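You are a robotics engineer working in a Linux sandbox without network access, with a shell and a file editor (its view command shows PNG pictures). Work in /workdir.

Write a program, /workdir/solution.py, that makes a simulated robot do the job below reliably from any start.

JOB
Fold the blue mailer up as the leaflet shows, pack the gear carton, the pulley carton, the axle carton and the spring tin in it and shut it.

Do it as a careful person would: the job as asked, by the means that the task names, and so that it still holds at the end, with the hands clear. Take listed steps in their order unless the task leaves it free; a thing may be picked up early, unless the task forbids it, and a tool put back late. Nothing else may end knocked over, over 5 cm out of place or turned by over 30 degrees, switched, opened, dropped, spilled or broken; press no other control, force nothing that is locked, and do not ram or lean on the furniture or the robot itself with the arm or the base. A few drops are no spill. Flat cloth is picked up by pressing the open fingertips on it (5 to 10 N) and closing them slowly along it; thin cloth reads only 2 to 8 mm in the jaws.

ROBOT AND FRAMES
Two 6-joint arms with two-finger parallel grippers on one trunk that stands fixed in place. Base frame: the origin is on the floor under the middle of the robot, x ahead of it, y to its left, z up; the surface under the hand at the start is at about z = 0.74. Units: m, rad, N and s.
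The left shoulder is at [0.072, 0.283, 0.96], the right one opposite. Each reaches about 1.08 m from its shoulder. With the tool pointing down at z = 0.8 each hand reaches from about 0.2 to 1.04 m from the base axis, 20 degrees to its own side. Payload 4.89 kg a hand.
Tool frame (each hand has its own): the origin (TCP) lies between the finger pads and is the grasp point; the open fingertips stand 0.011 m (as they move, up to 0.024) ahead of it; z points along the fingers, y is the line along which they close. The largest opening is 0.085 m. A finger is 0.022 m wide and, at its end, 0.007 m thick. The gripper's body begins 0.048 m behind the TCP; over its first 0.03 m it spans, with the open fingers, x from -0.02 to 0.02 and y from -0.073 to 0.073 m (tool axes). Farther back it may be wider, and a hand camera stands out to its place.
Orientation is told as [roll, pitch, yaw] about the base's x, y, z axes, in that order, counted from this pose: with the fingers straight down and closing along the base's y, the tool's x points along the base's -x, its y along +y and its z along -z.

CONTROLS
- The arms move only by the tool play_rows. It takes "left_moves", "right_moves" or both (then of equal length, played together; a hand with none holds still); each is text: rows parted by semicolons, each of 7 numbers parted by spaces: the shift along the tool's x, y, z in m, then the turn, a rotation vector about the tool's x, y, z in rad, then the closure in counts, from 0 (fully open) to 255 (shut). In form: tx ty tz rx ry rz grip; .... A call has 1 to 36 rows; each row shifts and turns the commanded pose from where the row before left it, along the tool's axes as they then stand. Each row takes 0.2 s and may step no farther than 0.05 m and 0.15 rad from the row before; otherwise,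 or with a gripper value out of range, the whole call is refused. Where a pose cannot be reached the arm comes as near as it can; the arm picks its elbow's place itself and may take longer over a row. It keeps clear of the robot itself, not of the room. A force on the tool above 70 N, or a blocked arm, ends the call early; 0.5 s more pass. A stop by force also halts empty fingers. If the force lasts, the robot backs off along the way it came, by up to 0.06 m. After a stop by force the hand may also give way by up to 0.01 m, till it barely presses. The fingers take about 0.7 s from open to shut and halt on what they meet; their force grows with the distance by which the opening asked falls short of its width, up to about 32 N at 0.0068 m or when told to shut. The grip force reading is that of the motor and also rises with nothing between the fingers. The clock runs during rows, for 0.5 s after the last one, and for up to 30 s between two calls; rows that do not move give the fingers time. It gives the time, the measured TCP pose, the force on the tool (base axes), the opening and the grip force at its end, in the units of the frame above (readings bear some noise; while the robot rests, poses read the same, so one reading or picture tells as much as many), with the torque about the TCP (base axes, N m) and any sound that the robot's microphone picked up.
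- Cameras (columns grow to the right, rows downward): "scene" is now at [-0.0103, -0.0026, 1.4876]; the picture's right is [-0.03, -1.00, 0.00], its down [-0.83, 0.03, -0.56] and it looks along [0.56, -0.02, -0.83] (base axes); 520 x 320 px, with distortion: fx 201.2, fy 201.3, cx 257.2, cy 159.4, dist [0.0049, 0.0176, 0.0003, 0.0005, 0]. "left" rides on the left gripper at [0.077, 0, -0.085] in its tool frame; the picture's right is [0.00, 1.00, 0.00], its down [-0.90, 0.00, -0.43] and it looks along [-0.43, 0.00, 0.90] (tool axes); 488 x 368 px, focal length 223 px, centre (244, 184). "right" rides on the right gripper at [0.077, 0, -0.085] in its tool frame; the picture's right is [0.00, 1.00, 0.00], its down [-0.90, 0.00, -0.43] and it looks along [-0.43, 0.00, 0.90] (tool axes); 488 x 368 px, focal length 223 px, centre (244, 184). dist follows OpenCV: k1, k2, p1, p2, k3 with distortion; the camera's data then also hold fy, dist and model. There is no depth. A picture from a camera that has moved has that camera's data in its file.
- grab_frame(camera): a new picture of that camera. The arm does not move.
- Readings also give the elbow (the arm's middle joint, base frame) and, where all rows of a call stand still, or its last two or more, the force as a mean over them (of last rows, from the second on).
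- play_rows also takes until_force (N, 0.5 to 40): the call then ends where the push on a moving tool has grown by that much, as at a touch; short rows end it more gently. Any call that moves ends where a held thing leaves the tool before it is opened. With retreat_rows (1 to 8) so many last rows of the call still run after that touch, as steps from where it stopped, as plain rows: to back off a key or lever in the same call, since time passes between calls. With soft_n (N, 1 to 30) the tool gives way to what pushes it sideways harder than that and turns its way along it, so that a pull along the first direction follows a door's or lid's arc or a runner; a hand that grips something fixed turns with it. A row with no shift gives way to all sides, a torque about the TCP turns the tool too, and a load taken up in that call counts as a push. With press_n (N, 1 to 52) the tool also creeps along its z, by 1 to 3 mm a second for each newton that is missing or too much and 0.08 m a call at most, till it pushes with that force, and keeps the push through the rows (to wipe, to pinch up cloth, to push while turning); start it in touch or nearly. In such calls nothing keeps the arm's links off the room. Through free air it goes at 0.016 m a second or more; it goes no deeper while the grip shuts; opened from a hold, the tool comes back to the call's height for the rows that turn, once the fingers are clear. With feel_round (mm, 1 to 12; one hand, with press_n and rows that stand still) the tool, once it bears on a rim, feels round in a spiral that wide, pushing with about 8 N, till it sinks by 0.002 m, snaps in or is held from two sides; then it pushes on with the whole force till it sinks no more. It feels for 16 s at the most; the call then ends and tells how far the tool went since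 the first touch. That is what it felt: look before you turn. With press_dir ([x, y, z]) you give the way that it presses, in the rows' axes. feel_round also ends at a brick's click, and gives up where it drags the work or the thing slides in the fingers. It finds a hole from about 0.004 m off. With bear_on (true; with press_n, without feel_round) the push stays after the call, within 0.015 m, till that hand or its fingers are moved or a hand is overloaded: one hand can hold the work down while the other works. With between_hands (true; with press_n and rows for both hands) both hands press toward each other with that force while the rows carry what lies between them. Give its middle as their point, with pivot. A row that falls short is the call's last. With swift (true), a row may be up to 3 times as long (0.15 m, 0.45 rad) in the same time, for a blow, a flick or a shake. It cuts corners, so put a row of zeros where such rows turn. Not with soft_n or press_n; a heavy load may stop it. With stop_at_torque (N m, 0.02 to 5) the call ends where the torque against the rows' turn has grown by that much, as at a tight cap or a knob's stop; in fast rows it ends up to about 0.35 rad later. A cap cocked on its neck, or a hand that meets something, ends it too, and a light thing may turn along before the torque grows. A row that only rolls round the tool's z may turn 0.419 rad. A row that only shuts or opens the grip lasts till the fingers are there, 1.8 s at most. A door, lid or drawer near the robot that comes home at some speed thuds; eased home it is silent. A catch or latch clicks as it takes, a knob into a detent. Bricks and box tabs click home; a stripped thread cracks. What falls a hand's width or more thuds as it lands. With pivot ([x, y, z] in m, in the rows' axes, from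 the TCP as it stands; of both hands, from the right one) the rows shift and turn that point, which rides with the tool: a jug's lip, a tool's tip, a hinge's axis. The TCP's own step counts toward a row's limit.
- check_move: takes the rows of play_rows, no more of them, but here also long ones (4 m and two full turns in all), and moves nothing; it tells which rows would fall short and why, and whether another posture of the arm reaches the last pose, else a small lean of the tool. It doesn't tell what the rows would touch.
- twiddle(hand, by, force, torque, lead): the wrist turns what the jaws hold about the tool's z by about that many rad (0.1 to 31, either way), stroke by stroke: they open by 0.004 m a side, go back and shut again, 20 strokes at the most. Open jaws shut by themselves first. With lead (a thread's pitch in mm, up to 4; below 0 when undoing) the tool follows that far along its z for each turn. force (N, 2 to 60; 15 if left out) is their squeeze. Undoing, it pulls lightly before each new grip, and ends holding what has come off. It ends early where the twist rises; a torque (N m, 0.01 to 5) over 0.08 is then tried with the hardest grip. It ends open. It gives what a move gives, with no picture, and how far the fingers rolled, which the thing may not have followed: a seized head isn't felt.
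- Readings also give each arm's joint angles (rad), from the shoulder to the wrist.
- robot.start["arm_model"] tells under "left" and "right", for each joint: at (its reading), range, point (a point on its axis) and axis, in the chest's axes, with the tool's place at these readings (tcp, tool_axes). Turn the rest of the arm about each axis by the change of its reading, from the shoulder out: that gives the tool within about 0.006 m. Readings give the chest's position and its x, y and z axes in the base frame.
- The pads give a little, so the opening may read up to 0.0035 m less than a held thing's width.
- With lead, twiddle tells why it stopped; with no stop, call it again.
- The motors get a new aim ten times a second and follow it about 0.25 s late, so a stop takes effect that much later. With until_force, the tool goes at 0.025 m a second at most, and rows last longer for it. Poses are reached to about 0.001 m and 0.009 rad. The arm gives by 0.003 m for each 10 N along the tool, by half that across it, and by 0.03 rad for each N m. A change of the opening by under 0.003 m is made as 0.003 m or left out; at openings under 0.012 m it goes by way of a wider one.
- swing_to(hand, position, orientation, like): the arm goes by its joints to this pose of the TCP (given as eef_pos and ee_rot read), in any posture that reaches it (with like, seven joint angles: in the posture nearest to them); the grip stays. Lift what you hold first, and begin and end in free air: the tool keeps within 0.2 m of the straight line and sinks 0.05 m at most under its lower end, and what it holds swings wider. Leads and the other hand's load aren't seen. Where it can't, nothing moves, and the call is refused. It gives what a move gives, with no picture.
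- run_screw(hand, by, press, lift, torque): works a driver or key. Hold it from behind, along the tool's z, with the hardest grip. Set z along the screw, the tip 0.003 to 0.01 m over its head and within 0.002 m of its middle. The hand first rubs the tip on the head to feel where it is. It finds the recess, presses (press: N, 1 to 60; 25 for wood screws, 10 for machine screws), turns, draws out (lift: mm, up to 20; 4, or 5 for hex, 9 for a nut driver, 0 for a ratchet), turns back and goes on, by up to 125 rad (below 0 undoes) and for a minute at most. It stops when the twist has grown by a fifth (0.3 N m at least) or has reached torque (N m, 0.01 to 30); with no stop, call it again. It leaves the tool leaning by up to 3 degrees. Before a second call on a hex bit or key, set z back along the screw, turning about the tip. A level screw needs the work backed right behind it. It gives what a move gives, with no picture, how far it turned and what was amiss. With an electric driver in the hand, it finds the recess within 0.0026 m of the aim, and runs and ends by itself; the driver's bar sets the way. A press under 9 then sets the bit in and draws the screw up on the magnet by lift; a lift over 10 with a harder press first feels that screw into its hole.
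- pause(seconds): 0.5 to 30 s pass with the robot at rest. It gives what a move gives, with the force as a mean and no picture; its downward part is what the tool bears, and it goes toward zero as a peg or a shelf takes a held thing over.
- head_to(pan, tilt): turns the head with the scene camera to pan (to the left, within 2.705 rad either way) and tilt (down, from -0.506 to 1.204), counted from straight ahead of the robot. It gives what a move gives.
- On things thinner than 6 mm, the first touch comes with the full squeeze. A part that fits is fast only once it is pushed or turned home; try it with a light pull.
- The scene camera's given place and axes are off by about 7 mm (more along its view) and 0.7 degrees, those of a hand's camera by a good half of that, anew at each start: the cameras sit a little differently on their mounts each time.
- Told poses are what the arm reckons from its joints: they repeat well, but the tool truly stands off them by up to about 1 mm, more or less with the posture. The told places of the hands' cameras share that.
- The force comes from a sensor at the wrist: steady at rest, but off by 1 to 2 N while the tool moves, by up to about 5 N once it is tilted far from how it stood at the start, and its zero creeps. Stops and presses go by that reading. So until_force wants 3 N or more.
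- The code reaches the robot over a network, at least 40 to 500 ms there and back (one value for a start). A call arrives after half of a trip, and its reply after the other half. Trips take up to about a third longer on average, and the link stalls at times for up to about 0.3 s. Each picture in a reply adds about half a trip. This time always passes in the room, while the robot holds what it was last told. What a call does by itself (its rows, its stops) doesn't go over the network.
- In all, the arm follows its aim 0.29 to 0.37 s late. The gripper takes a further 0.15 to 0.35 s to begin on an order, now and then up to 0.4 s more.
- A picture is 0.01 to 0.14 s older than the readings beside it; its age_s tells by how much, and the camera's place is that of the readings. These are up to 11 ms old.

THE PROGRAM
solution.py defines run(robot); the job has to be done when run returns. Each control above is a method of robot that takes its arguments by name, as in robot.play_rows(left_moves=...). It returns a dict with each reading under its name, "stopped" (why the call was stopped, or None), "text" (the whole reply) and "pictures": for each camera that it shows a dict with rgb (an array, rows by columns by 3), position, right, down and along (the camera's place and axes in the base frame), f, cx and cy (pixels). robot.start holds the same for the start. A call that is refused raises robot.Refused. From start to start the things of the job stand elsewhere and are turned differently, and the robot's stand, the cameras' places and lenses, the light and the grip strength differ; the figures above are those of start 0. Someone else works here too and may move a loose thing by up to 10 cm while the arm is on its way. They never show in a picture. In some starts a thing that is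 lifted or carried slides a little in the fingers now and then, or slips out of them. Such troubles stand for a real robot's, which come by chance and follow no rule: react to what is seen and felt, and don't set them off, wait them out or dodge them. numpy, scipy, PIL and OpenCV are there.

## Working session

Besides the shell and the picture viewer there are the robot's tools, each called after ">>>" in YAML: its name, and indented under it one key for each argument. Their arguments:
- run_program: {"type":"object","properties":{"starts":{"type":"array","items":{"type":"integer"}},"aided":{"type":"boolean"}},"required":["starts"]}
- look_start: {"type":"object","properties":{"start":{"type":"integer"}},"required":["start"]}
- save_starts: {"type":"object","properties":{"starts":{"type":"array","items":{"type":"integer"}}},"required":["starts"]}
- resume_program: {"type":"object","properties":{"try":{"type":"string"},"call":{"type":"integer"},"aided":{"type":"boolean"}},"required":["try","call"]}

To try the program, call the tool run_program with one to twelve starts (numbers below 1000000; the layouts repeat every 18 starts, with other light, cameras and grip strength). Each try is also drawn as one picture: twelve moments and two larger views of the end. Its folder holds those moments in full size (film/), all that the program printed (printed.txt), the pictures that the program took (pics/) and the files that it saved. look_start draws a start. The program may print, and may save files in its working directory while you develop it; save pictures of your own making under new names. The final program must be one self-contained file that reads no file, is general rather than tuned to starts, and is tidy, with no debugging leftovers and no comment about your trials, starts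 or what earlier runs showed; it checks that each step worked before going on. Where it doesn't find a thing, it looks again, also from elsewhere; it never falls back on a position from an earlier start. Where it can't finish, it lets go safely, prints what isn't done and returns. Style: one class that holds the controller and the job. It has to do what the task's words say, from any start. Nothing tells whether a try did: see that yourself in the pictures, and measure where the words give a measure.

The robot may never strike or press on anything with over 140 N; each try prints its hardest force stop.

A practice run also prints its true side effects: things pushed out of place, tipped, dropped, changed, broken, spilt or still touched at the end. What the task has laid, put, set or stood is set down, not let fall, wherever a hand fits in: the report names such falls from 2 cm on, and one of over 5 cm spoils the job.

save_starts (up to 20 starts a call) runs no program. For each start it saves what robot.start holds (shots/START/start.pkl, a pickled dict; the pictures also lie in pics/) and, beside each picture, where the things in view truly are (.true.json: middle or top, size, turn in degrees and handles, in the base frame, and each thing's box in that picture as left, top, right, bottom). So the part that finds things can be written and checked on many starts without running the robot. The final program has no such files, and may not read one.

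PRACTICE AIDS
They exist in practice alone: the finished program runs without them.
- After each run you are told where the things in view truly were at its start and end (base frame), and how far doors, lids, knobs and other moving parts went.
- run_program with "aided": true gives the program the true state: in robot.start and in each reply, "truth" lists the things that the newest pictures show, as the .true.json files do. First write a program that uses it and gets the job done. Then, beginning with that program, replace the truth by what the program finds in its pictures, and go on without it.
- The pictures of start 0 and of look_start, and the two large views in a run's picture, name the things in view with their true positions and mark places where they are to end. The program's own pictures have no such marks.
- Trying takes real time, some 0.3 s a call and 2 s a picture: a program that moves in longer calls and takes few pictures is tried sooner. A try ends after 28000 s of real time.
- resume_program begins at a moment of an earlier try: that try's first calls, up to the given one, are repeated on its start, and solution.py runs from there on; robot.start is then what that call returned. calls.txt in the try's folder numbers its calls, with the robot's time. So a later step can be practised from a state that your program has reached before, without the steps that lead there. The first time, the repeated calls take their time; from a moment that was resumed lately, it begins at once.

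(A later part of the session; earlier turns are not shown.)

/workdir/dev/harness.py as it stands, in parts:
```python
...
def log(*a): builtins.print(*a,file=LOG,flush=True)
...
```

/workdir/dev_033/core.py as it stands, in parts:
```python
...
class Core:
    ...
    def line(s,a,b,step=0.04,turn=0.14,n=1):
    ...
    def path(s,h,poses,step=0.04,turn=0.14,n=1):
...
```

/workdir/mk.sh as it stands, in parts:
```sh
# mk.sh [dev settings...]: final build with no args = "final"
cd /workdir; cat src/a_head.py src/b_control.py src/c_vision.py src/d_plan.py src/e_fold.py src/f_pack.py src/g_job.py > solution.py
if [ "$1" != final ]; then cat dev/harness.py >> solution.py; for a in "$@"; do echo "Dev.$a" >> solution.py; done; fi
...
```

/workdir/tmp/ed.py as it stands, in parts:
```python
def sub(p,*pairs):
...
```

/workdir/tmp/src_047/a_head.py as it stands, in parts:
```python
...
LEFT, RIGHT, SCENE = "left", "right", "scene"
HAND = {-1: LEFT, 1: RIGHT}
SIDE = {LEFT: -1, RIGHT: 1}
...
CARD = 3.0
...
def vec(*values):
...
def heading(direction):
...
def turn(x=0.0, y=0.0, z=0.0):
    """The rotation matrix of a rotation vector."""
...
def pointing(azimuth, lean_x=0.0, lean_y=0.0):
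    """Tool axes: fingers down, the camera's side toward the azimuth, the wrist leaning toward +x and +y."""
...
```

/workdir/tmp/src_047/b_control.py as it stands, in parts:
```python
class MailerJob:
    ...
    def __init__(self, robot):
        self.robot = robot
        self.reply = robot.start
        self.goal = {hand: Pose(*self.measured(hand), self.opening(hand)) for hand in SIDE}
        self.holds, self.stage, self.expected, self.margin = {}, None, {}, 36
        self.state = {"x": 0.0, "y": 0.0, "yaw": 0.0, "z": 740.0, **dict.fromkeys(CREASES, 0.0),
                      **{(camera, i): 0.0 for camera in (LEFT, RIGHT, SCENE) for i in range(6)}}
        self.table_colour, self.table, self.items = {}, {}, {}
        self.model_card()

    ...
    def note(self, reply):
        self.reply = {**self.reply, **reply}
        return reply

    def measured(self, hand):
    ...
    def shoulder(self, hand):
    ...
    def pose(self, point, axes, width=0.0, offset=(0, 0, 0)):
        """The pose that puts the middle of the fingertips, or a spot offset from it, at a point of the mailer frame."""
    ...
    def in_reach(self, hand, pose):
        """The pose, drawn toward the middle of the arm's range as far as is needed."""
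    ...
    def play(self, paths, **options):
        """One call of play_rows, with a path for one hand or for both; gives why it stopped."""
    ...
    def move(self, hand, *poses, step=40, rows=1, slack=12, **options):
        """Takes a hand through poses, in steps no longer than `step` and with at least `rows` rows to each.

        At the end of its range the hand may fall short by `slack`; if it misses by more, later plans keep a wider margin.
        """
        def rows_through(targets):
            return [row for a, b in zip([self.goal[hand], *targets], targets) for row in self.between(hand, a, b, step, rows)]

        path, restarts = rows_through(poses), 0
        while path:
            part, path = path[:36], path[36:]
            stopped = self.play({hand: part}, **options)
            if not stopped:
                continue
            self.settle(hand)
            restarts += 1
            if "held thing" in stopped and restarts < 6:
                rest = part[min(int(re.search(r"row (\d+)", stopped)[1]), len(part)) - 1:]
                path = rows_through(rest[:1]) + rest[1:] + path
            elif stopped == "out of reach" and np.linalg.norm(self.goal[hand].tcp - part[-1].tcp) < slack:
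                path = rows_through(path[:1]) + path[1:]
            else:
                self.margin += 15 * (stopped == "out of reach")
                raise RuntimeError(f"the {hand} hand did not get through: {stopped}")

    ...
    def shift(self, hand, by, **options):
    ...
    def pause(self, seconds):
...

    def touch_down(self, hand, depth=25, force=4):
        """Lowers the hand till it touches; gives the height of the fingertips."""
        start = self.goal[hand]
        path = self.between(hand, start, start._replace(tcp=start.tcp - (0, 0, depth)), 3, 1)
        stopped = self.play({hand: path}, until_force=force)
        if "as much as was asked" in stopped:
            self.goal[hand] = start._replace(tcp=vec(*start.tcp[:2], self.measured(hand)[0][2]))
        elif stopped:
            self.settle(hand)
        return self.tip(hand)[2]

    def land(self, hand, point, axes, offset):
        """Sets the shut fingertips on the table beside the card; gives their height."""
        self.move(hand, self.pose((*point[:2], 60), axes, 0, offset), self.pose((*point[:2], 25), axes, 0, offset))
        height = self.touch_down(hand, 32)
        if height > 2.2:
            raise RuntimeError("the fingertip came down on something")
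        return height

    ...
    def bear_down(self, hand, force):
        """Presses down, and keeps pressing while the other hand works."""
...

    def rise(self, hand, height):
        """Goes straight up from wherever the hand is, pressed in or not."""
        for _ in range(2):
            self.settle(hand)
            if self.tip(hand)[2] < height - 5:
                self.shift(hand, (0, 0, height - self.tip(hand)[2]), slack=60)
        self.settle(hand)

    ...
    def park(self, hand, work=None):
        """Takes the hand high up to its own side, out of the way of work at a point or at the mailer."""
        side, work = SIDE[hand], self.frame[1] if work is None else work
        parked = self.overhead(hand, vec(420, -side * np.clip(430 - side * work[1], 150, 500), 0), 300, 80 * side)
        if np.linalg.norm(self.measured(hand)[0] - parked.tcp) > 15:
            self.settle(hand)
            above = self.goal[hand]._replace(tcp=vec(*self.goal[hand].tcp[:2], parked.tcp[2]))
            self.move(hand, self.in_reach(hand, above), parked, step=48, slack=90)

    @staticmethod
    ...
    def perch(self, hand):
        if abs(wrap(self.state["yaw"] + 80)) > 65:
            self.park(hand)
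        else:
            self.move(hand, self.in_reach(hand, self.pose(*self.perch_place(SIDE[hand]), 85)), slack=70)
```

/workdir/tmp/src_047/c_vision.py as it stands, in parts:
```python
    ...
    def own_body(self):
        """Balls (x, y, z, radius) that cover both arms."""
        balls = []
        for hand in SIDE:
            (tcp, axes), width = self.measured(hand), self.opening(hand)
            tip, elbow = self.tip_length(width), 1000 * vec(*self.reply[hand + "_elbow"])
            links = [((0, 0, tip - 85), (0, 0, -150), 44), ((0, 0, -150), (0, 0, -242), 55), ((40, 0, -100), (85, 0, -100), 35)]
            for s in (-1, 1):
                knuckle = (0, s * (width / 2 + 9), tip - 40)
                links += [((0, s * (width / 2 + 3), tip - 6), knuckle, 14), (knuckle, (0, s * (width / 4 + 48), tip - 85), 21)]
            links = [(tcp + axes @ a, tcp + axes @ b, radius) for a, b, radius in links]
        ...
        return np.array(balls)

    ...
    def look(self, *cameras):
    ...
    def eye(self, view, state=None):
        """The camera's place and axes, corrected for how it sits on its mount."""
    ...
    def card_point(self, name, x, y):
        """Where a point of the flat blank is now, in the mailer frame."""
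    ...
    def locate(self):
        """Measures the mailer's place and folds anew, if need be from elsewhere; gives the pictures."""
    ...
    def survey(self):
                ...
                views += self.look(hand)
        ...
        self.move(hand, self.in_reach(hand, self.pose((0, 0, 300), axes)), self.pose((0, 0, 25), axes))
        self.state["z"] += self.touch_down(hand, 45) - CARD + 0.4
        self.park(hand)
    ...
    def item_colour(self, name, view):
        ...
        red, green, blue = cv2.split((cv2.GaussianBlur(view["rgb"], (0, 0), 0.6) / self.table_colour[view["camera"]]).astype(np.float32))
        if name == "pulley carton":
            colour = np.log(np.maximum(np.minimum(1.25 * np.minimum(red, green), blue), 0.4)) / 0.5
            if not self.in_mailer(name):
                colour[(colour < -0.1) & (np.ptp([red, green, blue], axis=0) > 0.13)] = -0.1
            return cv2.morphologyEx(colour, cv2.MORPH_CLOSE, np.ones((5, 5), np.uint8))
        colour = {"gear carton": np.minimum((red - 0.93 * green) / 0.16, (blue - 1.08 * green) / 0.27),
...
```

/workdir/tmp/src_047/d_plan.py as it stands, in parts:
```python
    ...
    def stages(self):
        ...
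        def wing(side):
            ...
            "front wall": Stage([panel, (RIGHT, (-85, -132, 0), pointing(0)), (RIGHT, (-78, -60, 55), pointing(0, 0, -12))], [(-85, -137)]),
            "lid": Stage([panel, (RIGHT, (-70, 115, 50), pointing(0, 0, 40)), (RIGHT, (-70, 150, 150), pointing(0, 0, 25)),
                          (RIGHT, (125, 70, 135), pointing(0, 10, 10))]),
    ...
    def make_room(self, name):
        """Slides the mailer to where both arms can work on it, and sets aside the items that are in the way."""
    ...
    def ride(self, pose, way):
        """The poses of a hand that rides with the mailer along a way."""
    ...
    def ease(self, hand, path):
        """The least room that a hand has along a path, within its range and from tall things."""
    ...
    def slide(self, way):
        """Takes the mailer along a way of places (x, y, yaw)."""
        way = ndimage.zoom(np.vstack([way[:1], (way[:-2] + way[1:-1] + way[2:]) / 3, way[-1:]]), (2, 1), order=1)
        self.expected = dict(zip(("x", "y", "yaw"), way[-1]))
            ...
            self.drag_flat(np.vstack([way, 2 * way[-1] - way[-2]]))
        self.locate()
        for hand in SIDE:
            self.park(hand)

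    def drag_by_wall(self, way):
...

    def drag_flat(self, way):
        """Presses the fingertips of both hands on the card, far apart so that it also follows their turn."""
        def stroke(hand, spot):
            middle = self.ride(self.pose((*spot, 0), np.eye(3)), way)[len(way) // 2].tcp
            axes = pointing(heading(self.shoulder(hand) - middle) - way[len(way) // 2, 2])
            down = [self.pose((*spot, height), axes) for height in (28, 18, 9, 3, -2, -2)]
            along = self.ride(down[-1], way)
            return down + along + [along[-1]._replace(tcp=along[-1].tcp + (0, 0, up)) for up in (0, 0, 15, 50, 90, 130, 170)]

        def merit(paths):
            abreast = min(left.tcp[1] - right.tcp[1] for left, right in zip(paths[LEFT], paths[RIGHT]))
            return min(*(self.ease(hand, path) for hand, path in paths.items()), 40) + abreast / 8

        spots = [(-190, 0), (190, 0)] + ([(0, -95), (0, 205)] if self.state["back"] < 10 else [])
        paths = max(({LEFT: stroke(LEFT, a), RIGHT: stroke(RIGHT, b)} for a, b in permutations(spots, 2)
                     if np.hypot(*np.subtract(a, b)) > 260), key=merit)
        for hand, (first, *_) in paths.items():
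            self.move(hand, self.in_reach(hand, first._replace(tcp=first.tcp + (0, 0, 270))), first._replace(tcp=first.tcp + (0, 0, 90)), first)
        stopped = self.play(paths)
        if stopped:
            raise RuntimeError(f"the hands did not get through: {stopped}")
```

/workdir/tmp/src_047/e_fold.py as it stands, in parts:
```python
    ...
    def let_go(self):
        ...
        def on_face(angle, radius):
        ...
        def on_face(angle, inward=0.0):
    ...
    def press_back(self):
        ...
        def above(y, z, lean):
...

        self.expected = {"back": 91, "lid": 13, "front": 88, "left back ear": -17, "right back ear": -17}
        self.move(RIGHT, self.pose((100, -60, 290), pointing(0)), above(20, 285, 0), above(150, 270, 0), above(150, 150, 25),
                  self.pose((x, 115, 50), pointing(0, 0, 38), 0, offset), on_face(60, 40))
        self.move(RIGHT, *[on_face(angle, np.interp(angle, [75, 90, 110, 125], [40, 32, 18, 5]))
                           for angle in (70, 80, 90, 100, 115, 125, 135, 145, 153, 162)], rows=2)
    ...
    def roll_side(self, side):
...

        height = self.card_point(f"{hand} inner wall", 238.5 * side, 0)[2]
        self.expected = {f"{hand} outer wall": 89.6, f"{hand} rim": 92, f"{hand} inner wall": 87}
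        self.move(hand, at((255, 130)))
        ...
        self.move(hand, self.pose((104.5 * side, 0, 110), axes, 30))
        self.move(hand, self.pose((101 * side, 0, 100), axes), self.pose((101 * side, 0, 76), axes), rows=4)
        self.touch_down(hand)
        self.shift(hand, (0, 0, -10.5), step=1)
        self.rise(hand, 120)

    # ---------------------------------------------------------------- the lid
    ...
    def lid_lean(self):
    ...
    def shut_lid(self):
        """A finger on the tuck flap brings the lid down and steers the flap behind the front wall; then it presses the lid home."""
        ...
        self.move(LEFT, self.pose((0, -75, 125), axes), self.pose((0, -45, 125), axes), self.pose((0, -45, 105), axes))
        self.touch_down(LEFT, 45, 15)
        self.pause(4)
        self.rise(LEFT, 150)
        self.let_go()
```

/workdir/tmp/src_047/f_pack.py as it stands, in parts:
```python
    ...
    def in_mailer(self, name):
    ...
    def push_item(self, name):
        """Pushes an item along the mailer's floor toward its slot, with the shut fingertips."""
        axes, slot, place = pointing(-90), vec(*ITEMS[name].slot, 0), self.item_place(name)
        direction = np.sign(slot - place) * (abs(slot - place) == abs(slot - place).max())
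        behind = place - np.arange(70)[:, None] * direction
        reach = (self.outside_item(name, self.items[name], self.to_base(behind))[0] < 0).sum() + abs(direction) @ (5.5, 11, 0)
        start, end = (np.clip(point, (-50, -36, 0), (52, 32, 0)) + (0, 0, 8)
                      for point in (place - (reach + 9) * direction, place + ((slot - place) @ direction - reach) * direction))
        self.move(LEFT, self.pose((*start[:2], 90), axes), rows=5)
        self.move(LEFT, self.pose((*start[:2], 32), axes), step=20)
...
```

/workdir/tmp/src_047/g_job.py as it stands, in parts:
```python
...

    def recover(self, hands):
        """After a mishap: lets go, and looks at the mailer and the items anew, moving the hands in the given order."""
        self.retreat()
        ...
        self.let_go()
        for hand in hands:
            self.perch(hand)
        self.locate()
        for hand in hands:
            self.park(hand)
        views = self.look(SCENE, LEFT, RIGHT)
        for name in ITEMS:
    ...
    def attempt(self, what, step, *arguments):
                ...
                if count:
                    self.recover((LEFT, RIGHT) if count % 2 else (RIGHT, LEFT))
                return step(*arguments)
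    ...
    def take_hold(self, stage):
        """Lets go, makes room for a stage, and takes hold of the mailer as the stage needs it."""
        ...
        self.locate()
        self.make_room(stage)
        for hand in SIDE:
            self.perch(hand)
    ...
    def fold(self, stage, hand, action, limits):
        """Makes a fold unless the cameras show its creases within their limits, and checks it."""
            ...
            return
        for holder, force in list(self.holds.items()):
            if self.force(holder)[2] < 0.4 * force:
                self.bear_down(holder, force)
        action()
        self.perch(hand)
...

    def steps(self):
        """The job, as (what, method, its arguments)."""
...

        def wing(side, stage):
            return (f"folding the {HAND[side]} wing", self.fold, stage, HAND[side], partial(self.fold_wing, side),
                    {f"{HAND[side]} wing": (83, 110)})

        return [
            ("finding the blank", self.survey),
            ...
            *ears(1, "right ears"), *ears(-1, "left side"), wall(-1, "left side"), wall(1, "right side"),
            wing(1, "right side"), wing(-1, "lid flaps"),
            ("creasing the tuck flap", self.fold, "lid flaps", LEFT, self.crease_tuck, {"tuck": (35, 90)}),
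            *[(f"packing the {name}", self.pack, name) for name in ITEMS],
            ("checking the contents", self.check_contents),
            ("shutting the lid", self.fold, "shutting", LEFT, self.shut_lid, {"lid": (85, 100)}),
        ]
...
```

```bash
cd /workdir; grep -m3 -B1 -A1 "heard" runs/047_start99/log.txt | cut -c1-120; cat > tmp/e1.py <<'E'
exec(open('tmp/ed.py').read())
sub('src/b_control.py',
'''self.holds, self.stage, self.expected, self.margin = {}, None, {}, 36''',
'''self.holds, self.stage, self.expected, self.margin, self.clicks = {}, None, {}, 36, 0''',
'''        self.reply = {**self.reply, **reply}
        return reply''',
'''        self.reply = {**self.reply, **reply}
        self.clicks += sum(line.count("click") for line in reply["text"].splitlines() if line.startswith("heard"))
        return reply''',
'''            elif stopped == "out of reach" and np.linalg.norm(self.goal[hand].tcp - part[-1].tcp) < slack:''',
'''            elif stopped == "out of reach" and np.linalg.norm(self.goal[hand].tcp - part[-1].tcp) < slack and restarts < 6:''',
'''    def touch_down(self, hand, depth=25, force=4):''','''    def touch_down(self, hand, depth=25, force=4, step=3.0):''',
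'''start.tcp - (0, 0, depth)), 3, 1)''','''start.tcp - (0, 0, depth)), step, 1)''',
'''        """Sets the shut fingertips on the table beside the card; gives their height."""''',
'''        """Sets the shut fingertips on the table beside the card, slowly since neither gives; returns their height."""''',
'''        height = self.touch_down(hand, 32)
''','''        height = self.touch_down(hand, 31, step=0.9)
        self.keep_hold()
''',
'''    def rise(self, hand, height):''','''    def keep_hold(self):
        """Presses down anew where a holding hand has let up."""
        for hand, force in list(self.holds.items()):
            if self.force(hand)[2] < 0.5 * force:
                self.bear_down(hand, force)

    def rise(self, hand, height):''',
'''parked, step=48, slack=90)
''','''parked, step=48, slack=np.inf)

    def park_both(self):
        """The left arm gets a second go, as the right one may have barred its way."""
        for hand in (LEFT, RIGHT, LEFT):
            self.park(hand)
''',
'''85)), slack=70)''','''85)), slack=np.inf)''')
sub('src/c_vision.py',
'''        for hand in SIDE:
            self.park(hand)
        views = self.look(SCENE, LEFT, RIGHT)''','''        self.park_both()
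        views = self.look(SCENE, LEFT, RIGHT)''',
'''self.touch_down(hand, 45) - CARD''','''self.touch_down(hand, 42, step=1.2) - CARD''',
'''        if name == "pulley carton":
            colour = np.log(np.maximum(np.minimum(1.25 * np.minimum(red, green), blue), 0.4)) / 0.5
            if not self.in_mailer(name):
                colour[(colour < -0.1) & (np.ptp([red, green, blue], axis=0) > 0.13)] = -0.1
''','''        if name == "pulley carton" and self.in_mailer(name):
            return np.clip((np.minimum(red, green) - 0.4 * blue - 0.12) / 0.35, 0, 1.2)
        if name == "pulley carton":
            colour = np.log(np.maximum(np.minimum(1.25 * np.minimum(red, green), blue), 0.4)) / 0.5
            colour[(colour < -0.1) & (np.ptp([red, green, blue], axis=0) > 0.13)] = -0.1
''')
sub('src/d_plan.py',
'''(RIGHT, (-70, 150, 150), pointing(0, 0, 25)),''','''(RIGHT, (-70, 165, 150), pointing(0, 0, 25)),''',
'''            for hand in SIDE:
                self.park(hand)
            for item in in_the_way:''','''            self.park_both()
            for item in in_the_way:''',
'''self.locate()
        for hand in SIDE:
            self.park(hand)
''','''self.locate()
        self.park_both()
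''',
'''way[-1:]]), (2, 1), order=1)''','''way[-1:]]), (3, 1), order=1)''')
s=open('src/d_plan.py').read(); i=s.index('    def drag_flat')
open('src/d_plan.py','w').write(s[:i]+'''    def drag_flat(self, way):
        """Presses the open fingertips of both hands on the card, far apart so that it also follows their turn."""
        def stroke(hand, spot):
            middle = self.ride(self.pose((*spot, 0), np.eye(3)), way)[len(way) // 2].tcp
            axes = pointing(heading(self.shoulder(hand) - middle) - way[len(way) // 2, 2])
            down = [self.pose((*spot, height), axes, 45) for height in (28, 18, 10, 6, 3, 0, -2, -2)]
            along = self.ride(down[-1], way)
            return down + along + [along[-1]._replace(tcp=along[-1].tcp + (0, 0, up)) for up in (0, 0, 15, 50, 90, 130, 170)]

        def merit(paths):
            abreast = min(left.tcp[1] - right.tcp[1] for left, right in zip(paths[LEFT], paths[RIGHT]))
            return min(*(self.ease(hand, path) for hand, path in paths.items()), 40) + abreast / 8

        spots = [(-195, 0), (195, 0)] + ([(0, -88), (0, 205)] if self.state["back"] < 10 else [])
        paths = max(({LEFT: stroke(LEFT, a), RIGHT: stroke(RIGHT, b)} for a, b in permutations(spots, 2)
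                     if np.hypot(*np.subtract(a, b)) > 260), key=merit)
        for hand, (first, *_) in paths.items():
            self.move(hand, self.in_reach(hand, first._replace(tcp=first.tcp + (0, 0, 270))), first._replace(tcp=first.tcp + (0, 0, 90)), first)
        for part in (slice(8), slice(8, None)):
            stopped = self.play({hand: path[part] for hand, path in paths.items()})
            if stopped:
                raise RuntimeError(f"the hands did not get through: {stopped}")

''')
sub('src/e_fold.py',
'''        self.expected = {"back": 91, "lid": 13, "front": 88, "left back ear": -17, "right back ear": -17}
        self.move(RIGHT, self.pose((100, -60, 290), pointing(0)), above(20, 285, 0), above(150, 270, 0), above(150, 150, 25),
                  self.pose((x, 115, 50), pointing(0, 0, 38), 0, offset), on_face(60, 40))
''','''        behind = max(self.card_point("tuck", 0, 300.5)[1] + 35, 150)
        self.expected = {"back": 91, "lid": 13, "front": 88, "left back ear": -17, "right back ear": -17}
        self.move(RIGHT, self.pose((100, -60, 290), pointing(0)), above(20, 285, 0), above(behind, 270, 0))
        self.move(RIGHT, above(behind, 190, 17), step=5, until_force=12)
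        self.move(RIGHT, above(behind, 150, 25), self.pose((x, 115, 50), pointing(0, 0, 38), 0, offset), on_face(60, 40))
''',
'''        height = self.card_point(f"{hand} inner wall", 238.5 * side, 0)[2]
''','''        height, clicks = self.card_point(f"{hand} inner wall", 238.5 * side, 0)[2], self.clicks
''',
'''        self.move(hand, self.pose((101 * side, 0, 100), axes), self.pose((101 * side, 0, 76), axes), rows=4)
        self.touch_down(hand)
        self.shift(hand, (0, 0, -10.5), step=1)
        self.rise(hand, 120)
''','''        for press in (10.5, 15):
            self.move(hand, self.pose((101 * side, 0, 100), axes), self.pose((101 * side, 0, 76), axes), rows=4)
            self.touch_down(hand)
            self.shift(hand, (0, 0, -press), step=1)
            self.rise(hand, 120)
            if self.clicks >= clicks + 2:
                return
        raise RuntimeError(f"the tabs of the {hand} wall did not click home")
''',
'''        self.touch_down(LEFT, 45, 15)
        self.pause(4)
        self.rise(LEFT, 150)
        self.let_go()
''','''        height = self.touch_down(LEFT, 45, 15)
        self.pause(4)
        self.rise(LEFT, 150)
        self.let_go()
        if height > 66:
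            raise RuntimeError("the lid did not go home")
''')
sub('src/f_pack.py',
'''        for hand in SIDE:
            self.park(hand)
        last =''','''        self.park_both()
        last =''',
'''        """Pushes an item along the mailer's floor toward its slot, with the shut fingertips."""
''','''        """Pushes an item along the mailer's floor toward its slot, with the shut fingertips."""
        def clear_of_card(point):
            x = np.clip(point[0], -50, 52)
            return vec(x, np.clip(point[1], -36, 32 - 1.3 * max(abs(x) - 36, 0)), 8)

''',
'''        start, end = (np.clip(point, (-50, -36, 0), (52, 32, 0)) + (0, 0, 8)
                      for point in (place - (reach + 9) * direction, place + ((slot - place) @ direction - reach) * direction))
''','''        start, end = clear_of_card(place - (reach + 9) * direction), clear_of_card(place + ((slot - place) @ direction - reach) * direction)
''')
sub('src/g_job.py',
'''    def recover(self, hands):
        """After a mishap: lets go, and looks at the mailer and the items anew, moving the hands in the given order."""''',
'''    def recover(self):
        """After a mishap: lets go, and looks at the mailer and the items anew."""''',
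'''        for hand in hands:
            self.perch(hand)
        self.locate()
        for hand in hands:
            self.park(hand)
''','''        for hand in SIDE:
            self.perch(hand)
        self.locate()
        self.park_both()
''',
'''self.recover((LEFT, RIGHT) if count % 2 else (RIGHT, LEFT))''','''self.recover()''',
'''        self.make_room(stage)
''','''        if stage != "shutting" or self.lid_lean() < 15:
            self.make_room(stage)
''',
'''        for holder, force in list(self.holds.items()):
            if self.force(holder)[2] < 0.4 * force:
                self.bear_down(holder, force)
''','''        self.keep_hold()
''',
'''    def steps(self):''','''    def wing(self, side):
        self.fold("right side" if side > 0 else "lid flaps", HAND[side], partial(self.fold_wing, side), {f"{HAND[side]} wing": (83, 110)})

    def close(self):
        """Shuts the lid. One that stands upright has been tried and has caught on a wing, so the wings are folded anew."""
        if -12 < self.lid_lean() < 15:
            for side in (1, -1):
                self.state[f"{HAND[side]} wing"] = 62.0
                self.wing(side)
        self.take_hold("shutting")
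        self.shut_lid()
        self.perch(LEFT)
        self.locate()
        if self.state["lid"] < 70:
            raise RuntimeError("the lid did not stay down")

    def steps(self):''',
'''        def wing(side, stage):
            return (f"folding the {HAND[side]} wing", self.fold, stage, HAND[side], partial(self.fold_wing, side),
                    {f"{HAND[side]} wing": (83, 110)})

''','',
'''            wing(1, "right side"), wing(-1, "lid flaps"),
''','''            ("folding the right wing", self.wing, 1),
            ("folding the left wing", self.wing, -1),
''',
'''("shutting the lid", self.fold, "shutting", LEFT, self.shut_lid, {"lid": (85, 100)}),''','''("shutting the lid", self.close),''')
E
python3 tmp/e1.py; sh mk.sh; tail -c 200 src/e_fold.py | cat -A | tail -3; head -c 100 src/e_fold.py; cat tmp/mock.py | head -90
```

```text
#251 roll_side L -101.1 -0.3 76.3 e -0.1 -0.3 0.3 F 0 0 0 w0 o 2 -1 18 
   ! heard: click, click
#252 touch_down L -101.2 -0.2 66.9 e -0.2 -0.2 15.9 F 0 0 1 w0 o 2 -1 19 
--
#304 roll_side R 100.8 0.2 75.7 e -0.1 0.2 -0.3 F -1 -1 -0 w0 o -1 -1 28 
   ! heard: click, click
#305 touch_down R 100.7 0.4 66.9 e -0.3 0.3 15.9 F -1 -0 0 w0 o -3 -1 29 
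built
        if height > 66:$
            raise RuntimeError("the lid did not go home")$
$
    # ---------------------------------------------------------------- holding

    def hold_panel(s"""kinematic dry run: python3 tmp/mock.py [v] starts"""
exec(open('/workdir/tmp/i6.py').read().split('def sets')[0])
import traceback
from scipy.spatial import cKDTree
G={}; exec(open('/workdir/dev/geo.py').read(),G)
HULL={w:G['hull'](w) for w in range(0,90,5)}
cv2.setNumThreads(1)
class Robot:
    class Refused(Exception): pass
    def __init__(s):
        s.start=pickle.load(open('/workdir/shots/0/start.pkl','rb')); s.r={k:v for k,v in s.start.items() if k not in('pictures',)}; s.t=0; s.calls=0
    def play_rows(s,left_moves=None,right_moves=None,**o):
        assert not(left_moves and right_moves) or left_moves.count(';')==right_moves.count(';')
        h=LEFT if left_moves else RIGHT; rows=np.array([r.split() for r in (left_moves or right_moves).split(';')],float)
        assert 1<=len(rows)<=36 and np.linalg.norm(rows[:,:3],axis=1).max()<=.05 and np.linalg.norm(rows[:,3:6],axis=1).max()<=.15,rows
        s.t+=.2*len(rows)+.9; s.calls+=1
        return dict(stopped=None,text='',time=s.t)
    def pause(s,seconds): s.t+=seconds; return dict(stopped=None,text='',time=s.t)
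    def head_to(s,pan,tilt): return dict(stopped=None,text='')
class Mock(MailerJob):
    def __init__(s,n,verbose):
        super().__init__(Robot()); s.n=n; s.v=verbose; s.at=dict(s.goal); s.out={}; s.ev=[]
        t=pickle.load(open('/workdir/tmp/leaf.pkl','rb'))[n%18]; s.leaf=vec(1000*t['centre'][0],1000*t['centre'][1],740),turn(z=t['yaw'])
    def measured(s,h): return (s.at[h].tcp,s.at[h].axes) if hasattr(s,'at') else super().measured(h)
    def opening(s,h): return 40 if traceback.extract_stack()[-2].name in('carry',) else s.at[h].width+10 if traceback.extract_stack()[-2].name=='pick' else s.at[h].width if hasattr(s,'at') else super().opening(h)
    def pts(s,p):
        H=HULL[int(round(p.width/5))*5]; return p.tcp+(H[:,:3]+(0,0,s.tip_length(p.width)))@p.axes.T,H[:,3]
    def flag(s,k,v):
        if v<s.out.get(k,(999,))[0]: s.out[k]=(v,)
    def play(s,paths,**o):
        for h,path in paths.items(): s.check(h,path)
        r=super().play(paths,**o); s.at.update({h:p[-1] for h,p in paths.items()}); return r
    def check(s,h,path):
        fr=[f.name+':%d'%f.lineno for f in traceback.extract_stack()[:-1] if f.name not in('move','play','check','shift','<lambda>','touch_down')][-1]
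        other=cKDTree(s.pts(s.at[HAND[-SIDE[h]]])[0]); op=s.at[HAND[-SIDE[h]]]; F=list(zip(PANELS,[x[0] for x in s.slabs],*s.panel_frames(s.state)))
        for p in path:
            lw=s.leeway(h,p.tcp,p.axes)
            if lw<3: s.flag((fr,h[0],'leeway'),lw)
            W,part=s.pts(p); d=other.query(W,distance_upper_bound=40)[0].min()
            if d<15: s.flag((fr,h[0],'hands'),d)
            d=np.linalg.norm(p.tcp-242*p.axes[:,2]-op.tcp+242*op.axes[:,2])
            if d<200: s.flag((fr,h[0],'wrists'),d)
            if s.table:
                L=(W-s.leaf[0])@s.leaf[1]; d=np.max([abs(L[:,0])-210,abs(L[:,1])-96.5,L[:,2]-265,(-96.5+.505*L[:,2]-L[:,1])*.893],axis=0).min()
                if d<25: s.flag((fr,h[0],'leaflet'),d)
                m=W[:,2]<s.state['z']+70
                if m.any() and s.map_value(s.table['taken'],W[m]).any(): s.flag((fr,h[0],'taken'),0)
                m=W[:,2]<s.state['z']+20
                for nm,pl in s.items.items():
                    if m.any() and not any(k in fr for k in('pick','carry','release','push_item')):
                        d=s.outside_item(nm,pl,W[m])[0].min()
                        if d<3: s.flag((fr,h[0],nm[:4]),d)
                if s.v and not any(k in fr for k in s.CONTACT):
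                    for nm,sl,A,t in F:
                        d=(((W-t)@A)@sl[:,:3].T+sl[:,3]).max(1); i=d.argmin()
                        if d[i]<6: s.flag((fr,h[0],nm,G['PART'][int(part[i])]),d[i])
    CONTACT=('bear_down','feel_edge','lift_back','raise_front','press_back','straighten','fold_ear','roll_side','fold_wing','crease_tuck','shut_lid','land','rise')
    def touch_down(s,h,depth=25,force=4):
        fr=traceback.extract_stack()[-2].name; z0=s.tip(h)[2]
        z=max({'land':-.4,'hold_panel':8,'survey':2.6,'hold_rim':66,'pick':-9,'carry':7,'push_item':-9,'roll_side':67,'shut_lid':68}[fr],z0-depth)
        s.shift(h,(0,0,z-z0),step=3); return z
    def feel_edge(s,h,d,f,first=5): s.shift(h,d*(first+2))
    def force(s,h): return vec(0,0,s.holds.get(h,0))
    def look(s,*c): s.robot.t+=.4*len(c); return []
    def fit(s,views,state,*a): return Fit(state,1,0)
    def search_mailer(s,*a): s.m=pickle.load(open(f'/workdir/tmp/map{s.n}.pkl','rb')); return {k:s.m[0][k] for k in('x','y','yaw')},.9
    def calibrate(s,*a): s.state.update(s.m[0])
    def map_table(s,v): s.table=s.m[1]
    def find_items(s,v): s.items=s.m[2]
    def see_item(s,n,v,half):
        if os.environ.get('R') and half==130:
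            if not hasattr(s,'rng'): s.rng=np.random.default_rng(s.n+int(os.environ['R'])); s.mv=set()
            if n not in s.mv and s.rng.random()<.3:
                s.mv.add(n); low=s.border_points(s.state); low=low[low[:,2]<770]
                for _ in range(50):
                    a=s.rng.random()*360; p=s.items[n]+vec(cos(a),sin(a),0)*s.rng.uniform(60,100); g=s.table['grid']; m=s.outside_item(n,p,g)[0]<4
                    if s.outside_item(n,p,low)[0].min()>4 and not(abs(s.to_mailer(vec(*p[:2],0))[:2])<(110,65)).all() and (s.state['back']>30 or not s.silhouette(s.state,g)[m].any()) and s.table['from edge'][m].min()>0 and not s.table['taken'][m].any() and s.from_items(set(ITEMS)-{n})[m].min()>0:
                        s.items[n]=p; s.ev.append('MOVED-%s(%d,%d)'%(n[0],*s.item_place(n)[:2])); break
        return True
    def drag_flat(s,w):
        super().drag_flat(w); s.ev.append('at'+str([np.round(s.to_mailer(s.goal[h].tcp)[:2],-1) for h in SIDE]).replace('array','').replace('[','').replace(']','').replace(' ','').replace('.',''))
    def slide(s,w): s.ev.append('slide%d(%d,%d,%d)'%(len(w)-1,*w[-1])); super().slide(w)
    def set_aside(s,n,r): a=s.items[n]; super().set_aside(n,r); s.ev.append('aside-%s%d'%(n[0],np.linalg.norm((s.items[n]-a)[:2])))
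    def pack(s,n):
        s.ev.append('%s(%d,%d)'%(n[0],*s.item_place(n)[:2])) if os.environ.get('P') else 0; super().pack(n)
    def steps(s):
        def w(what,m):
            def f(*a):
                s.out={}; s.ev=[]
                try: m(*a)
```

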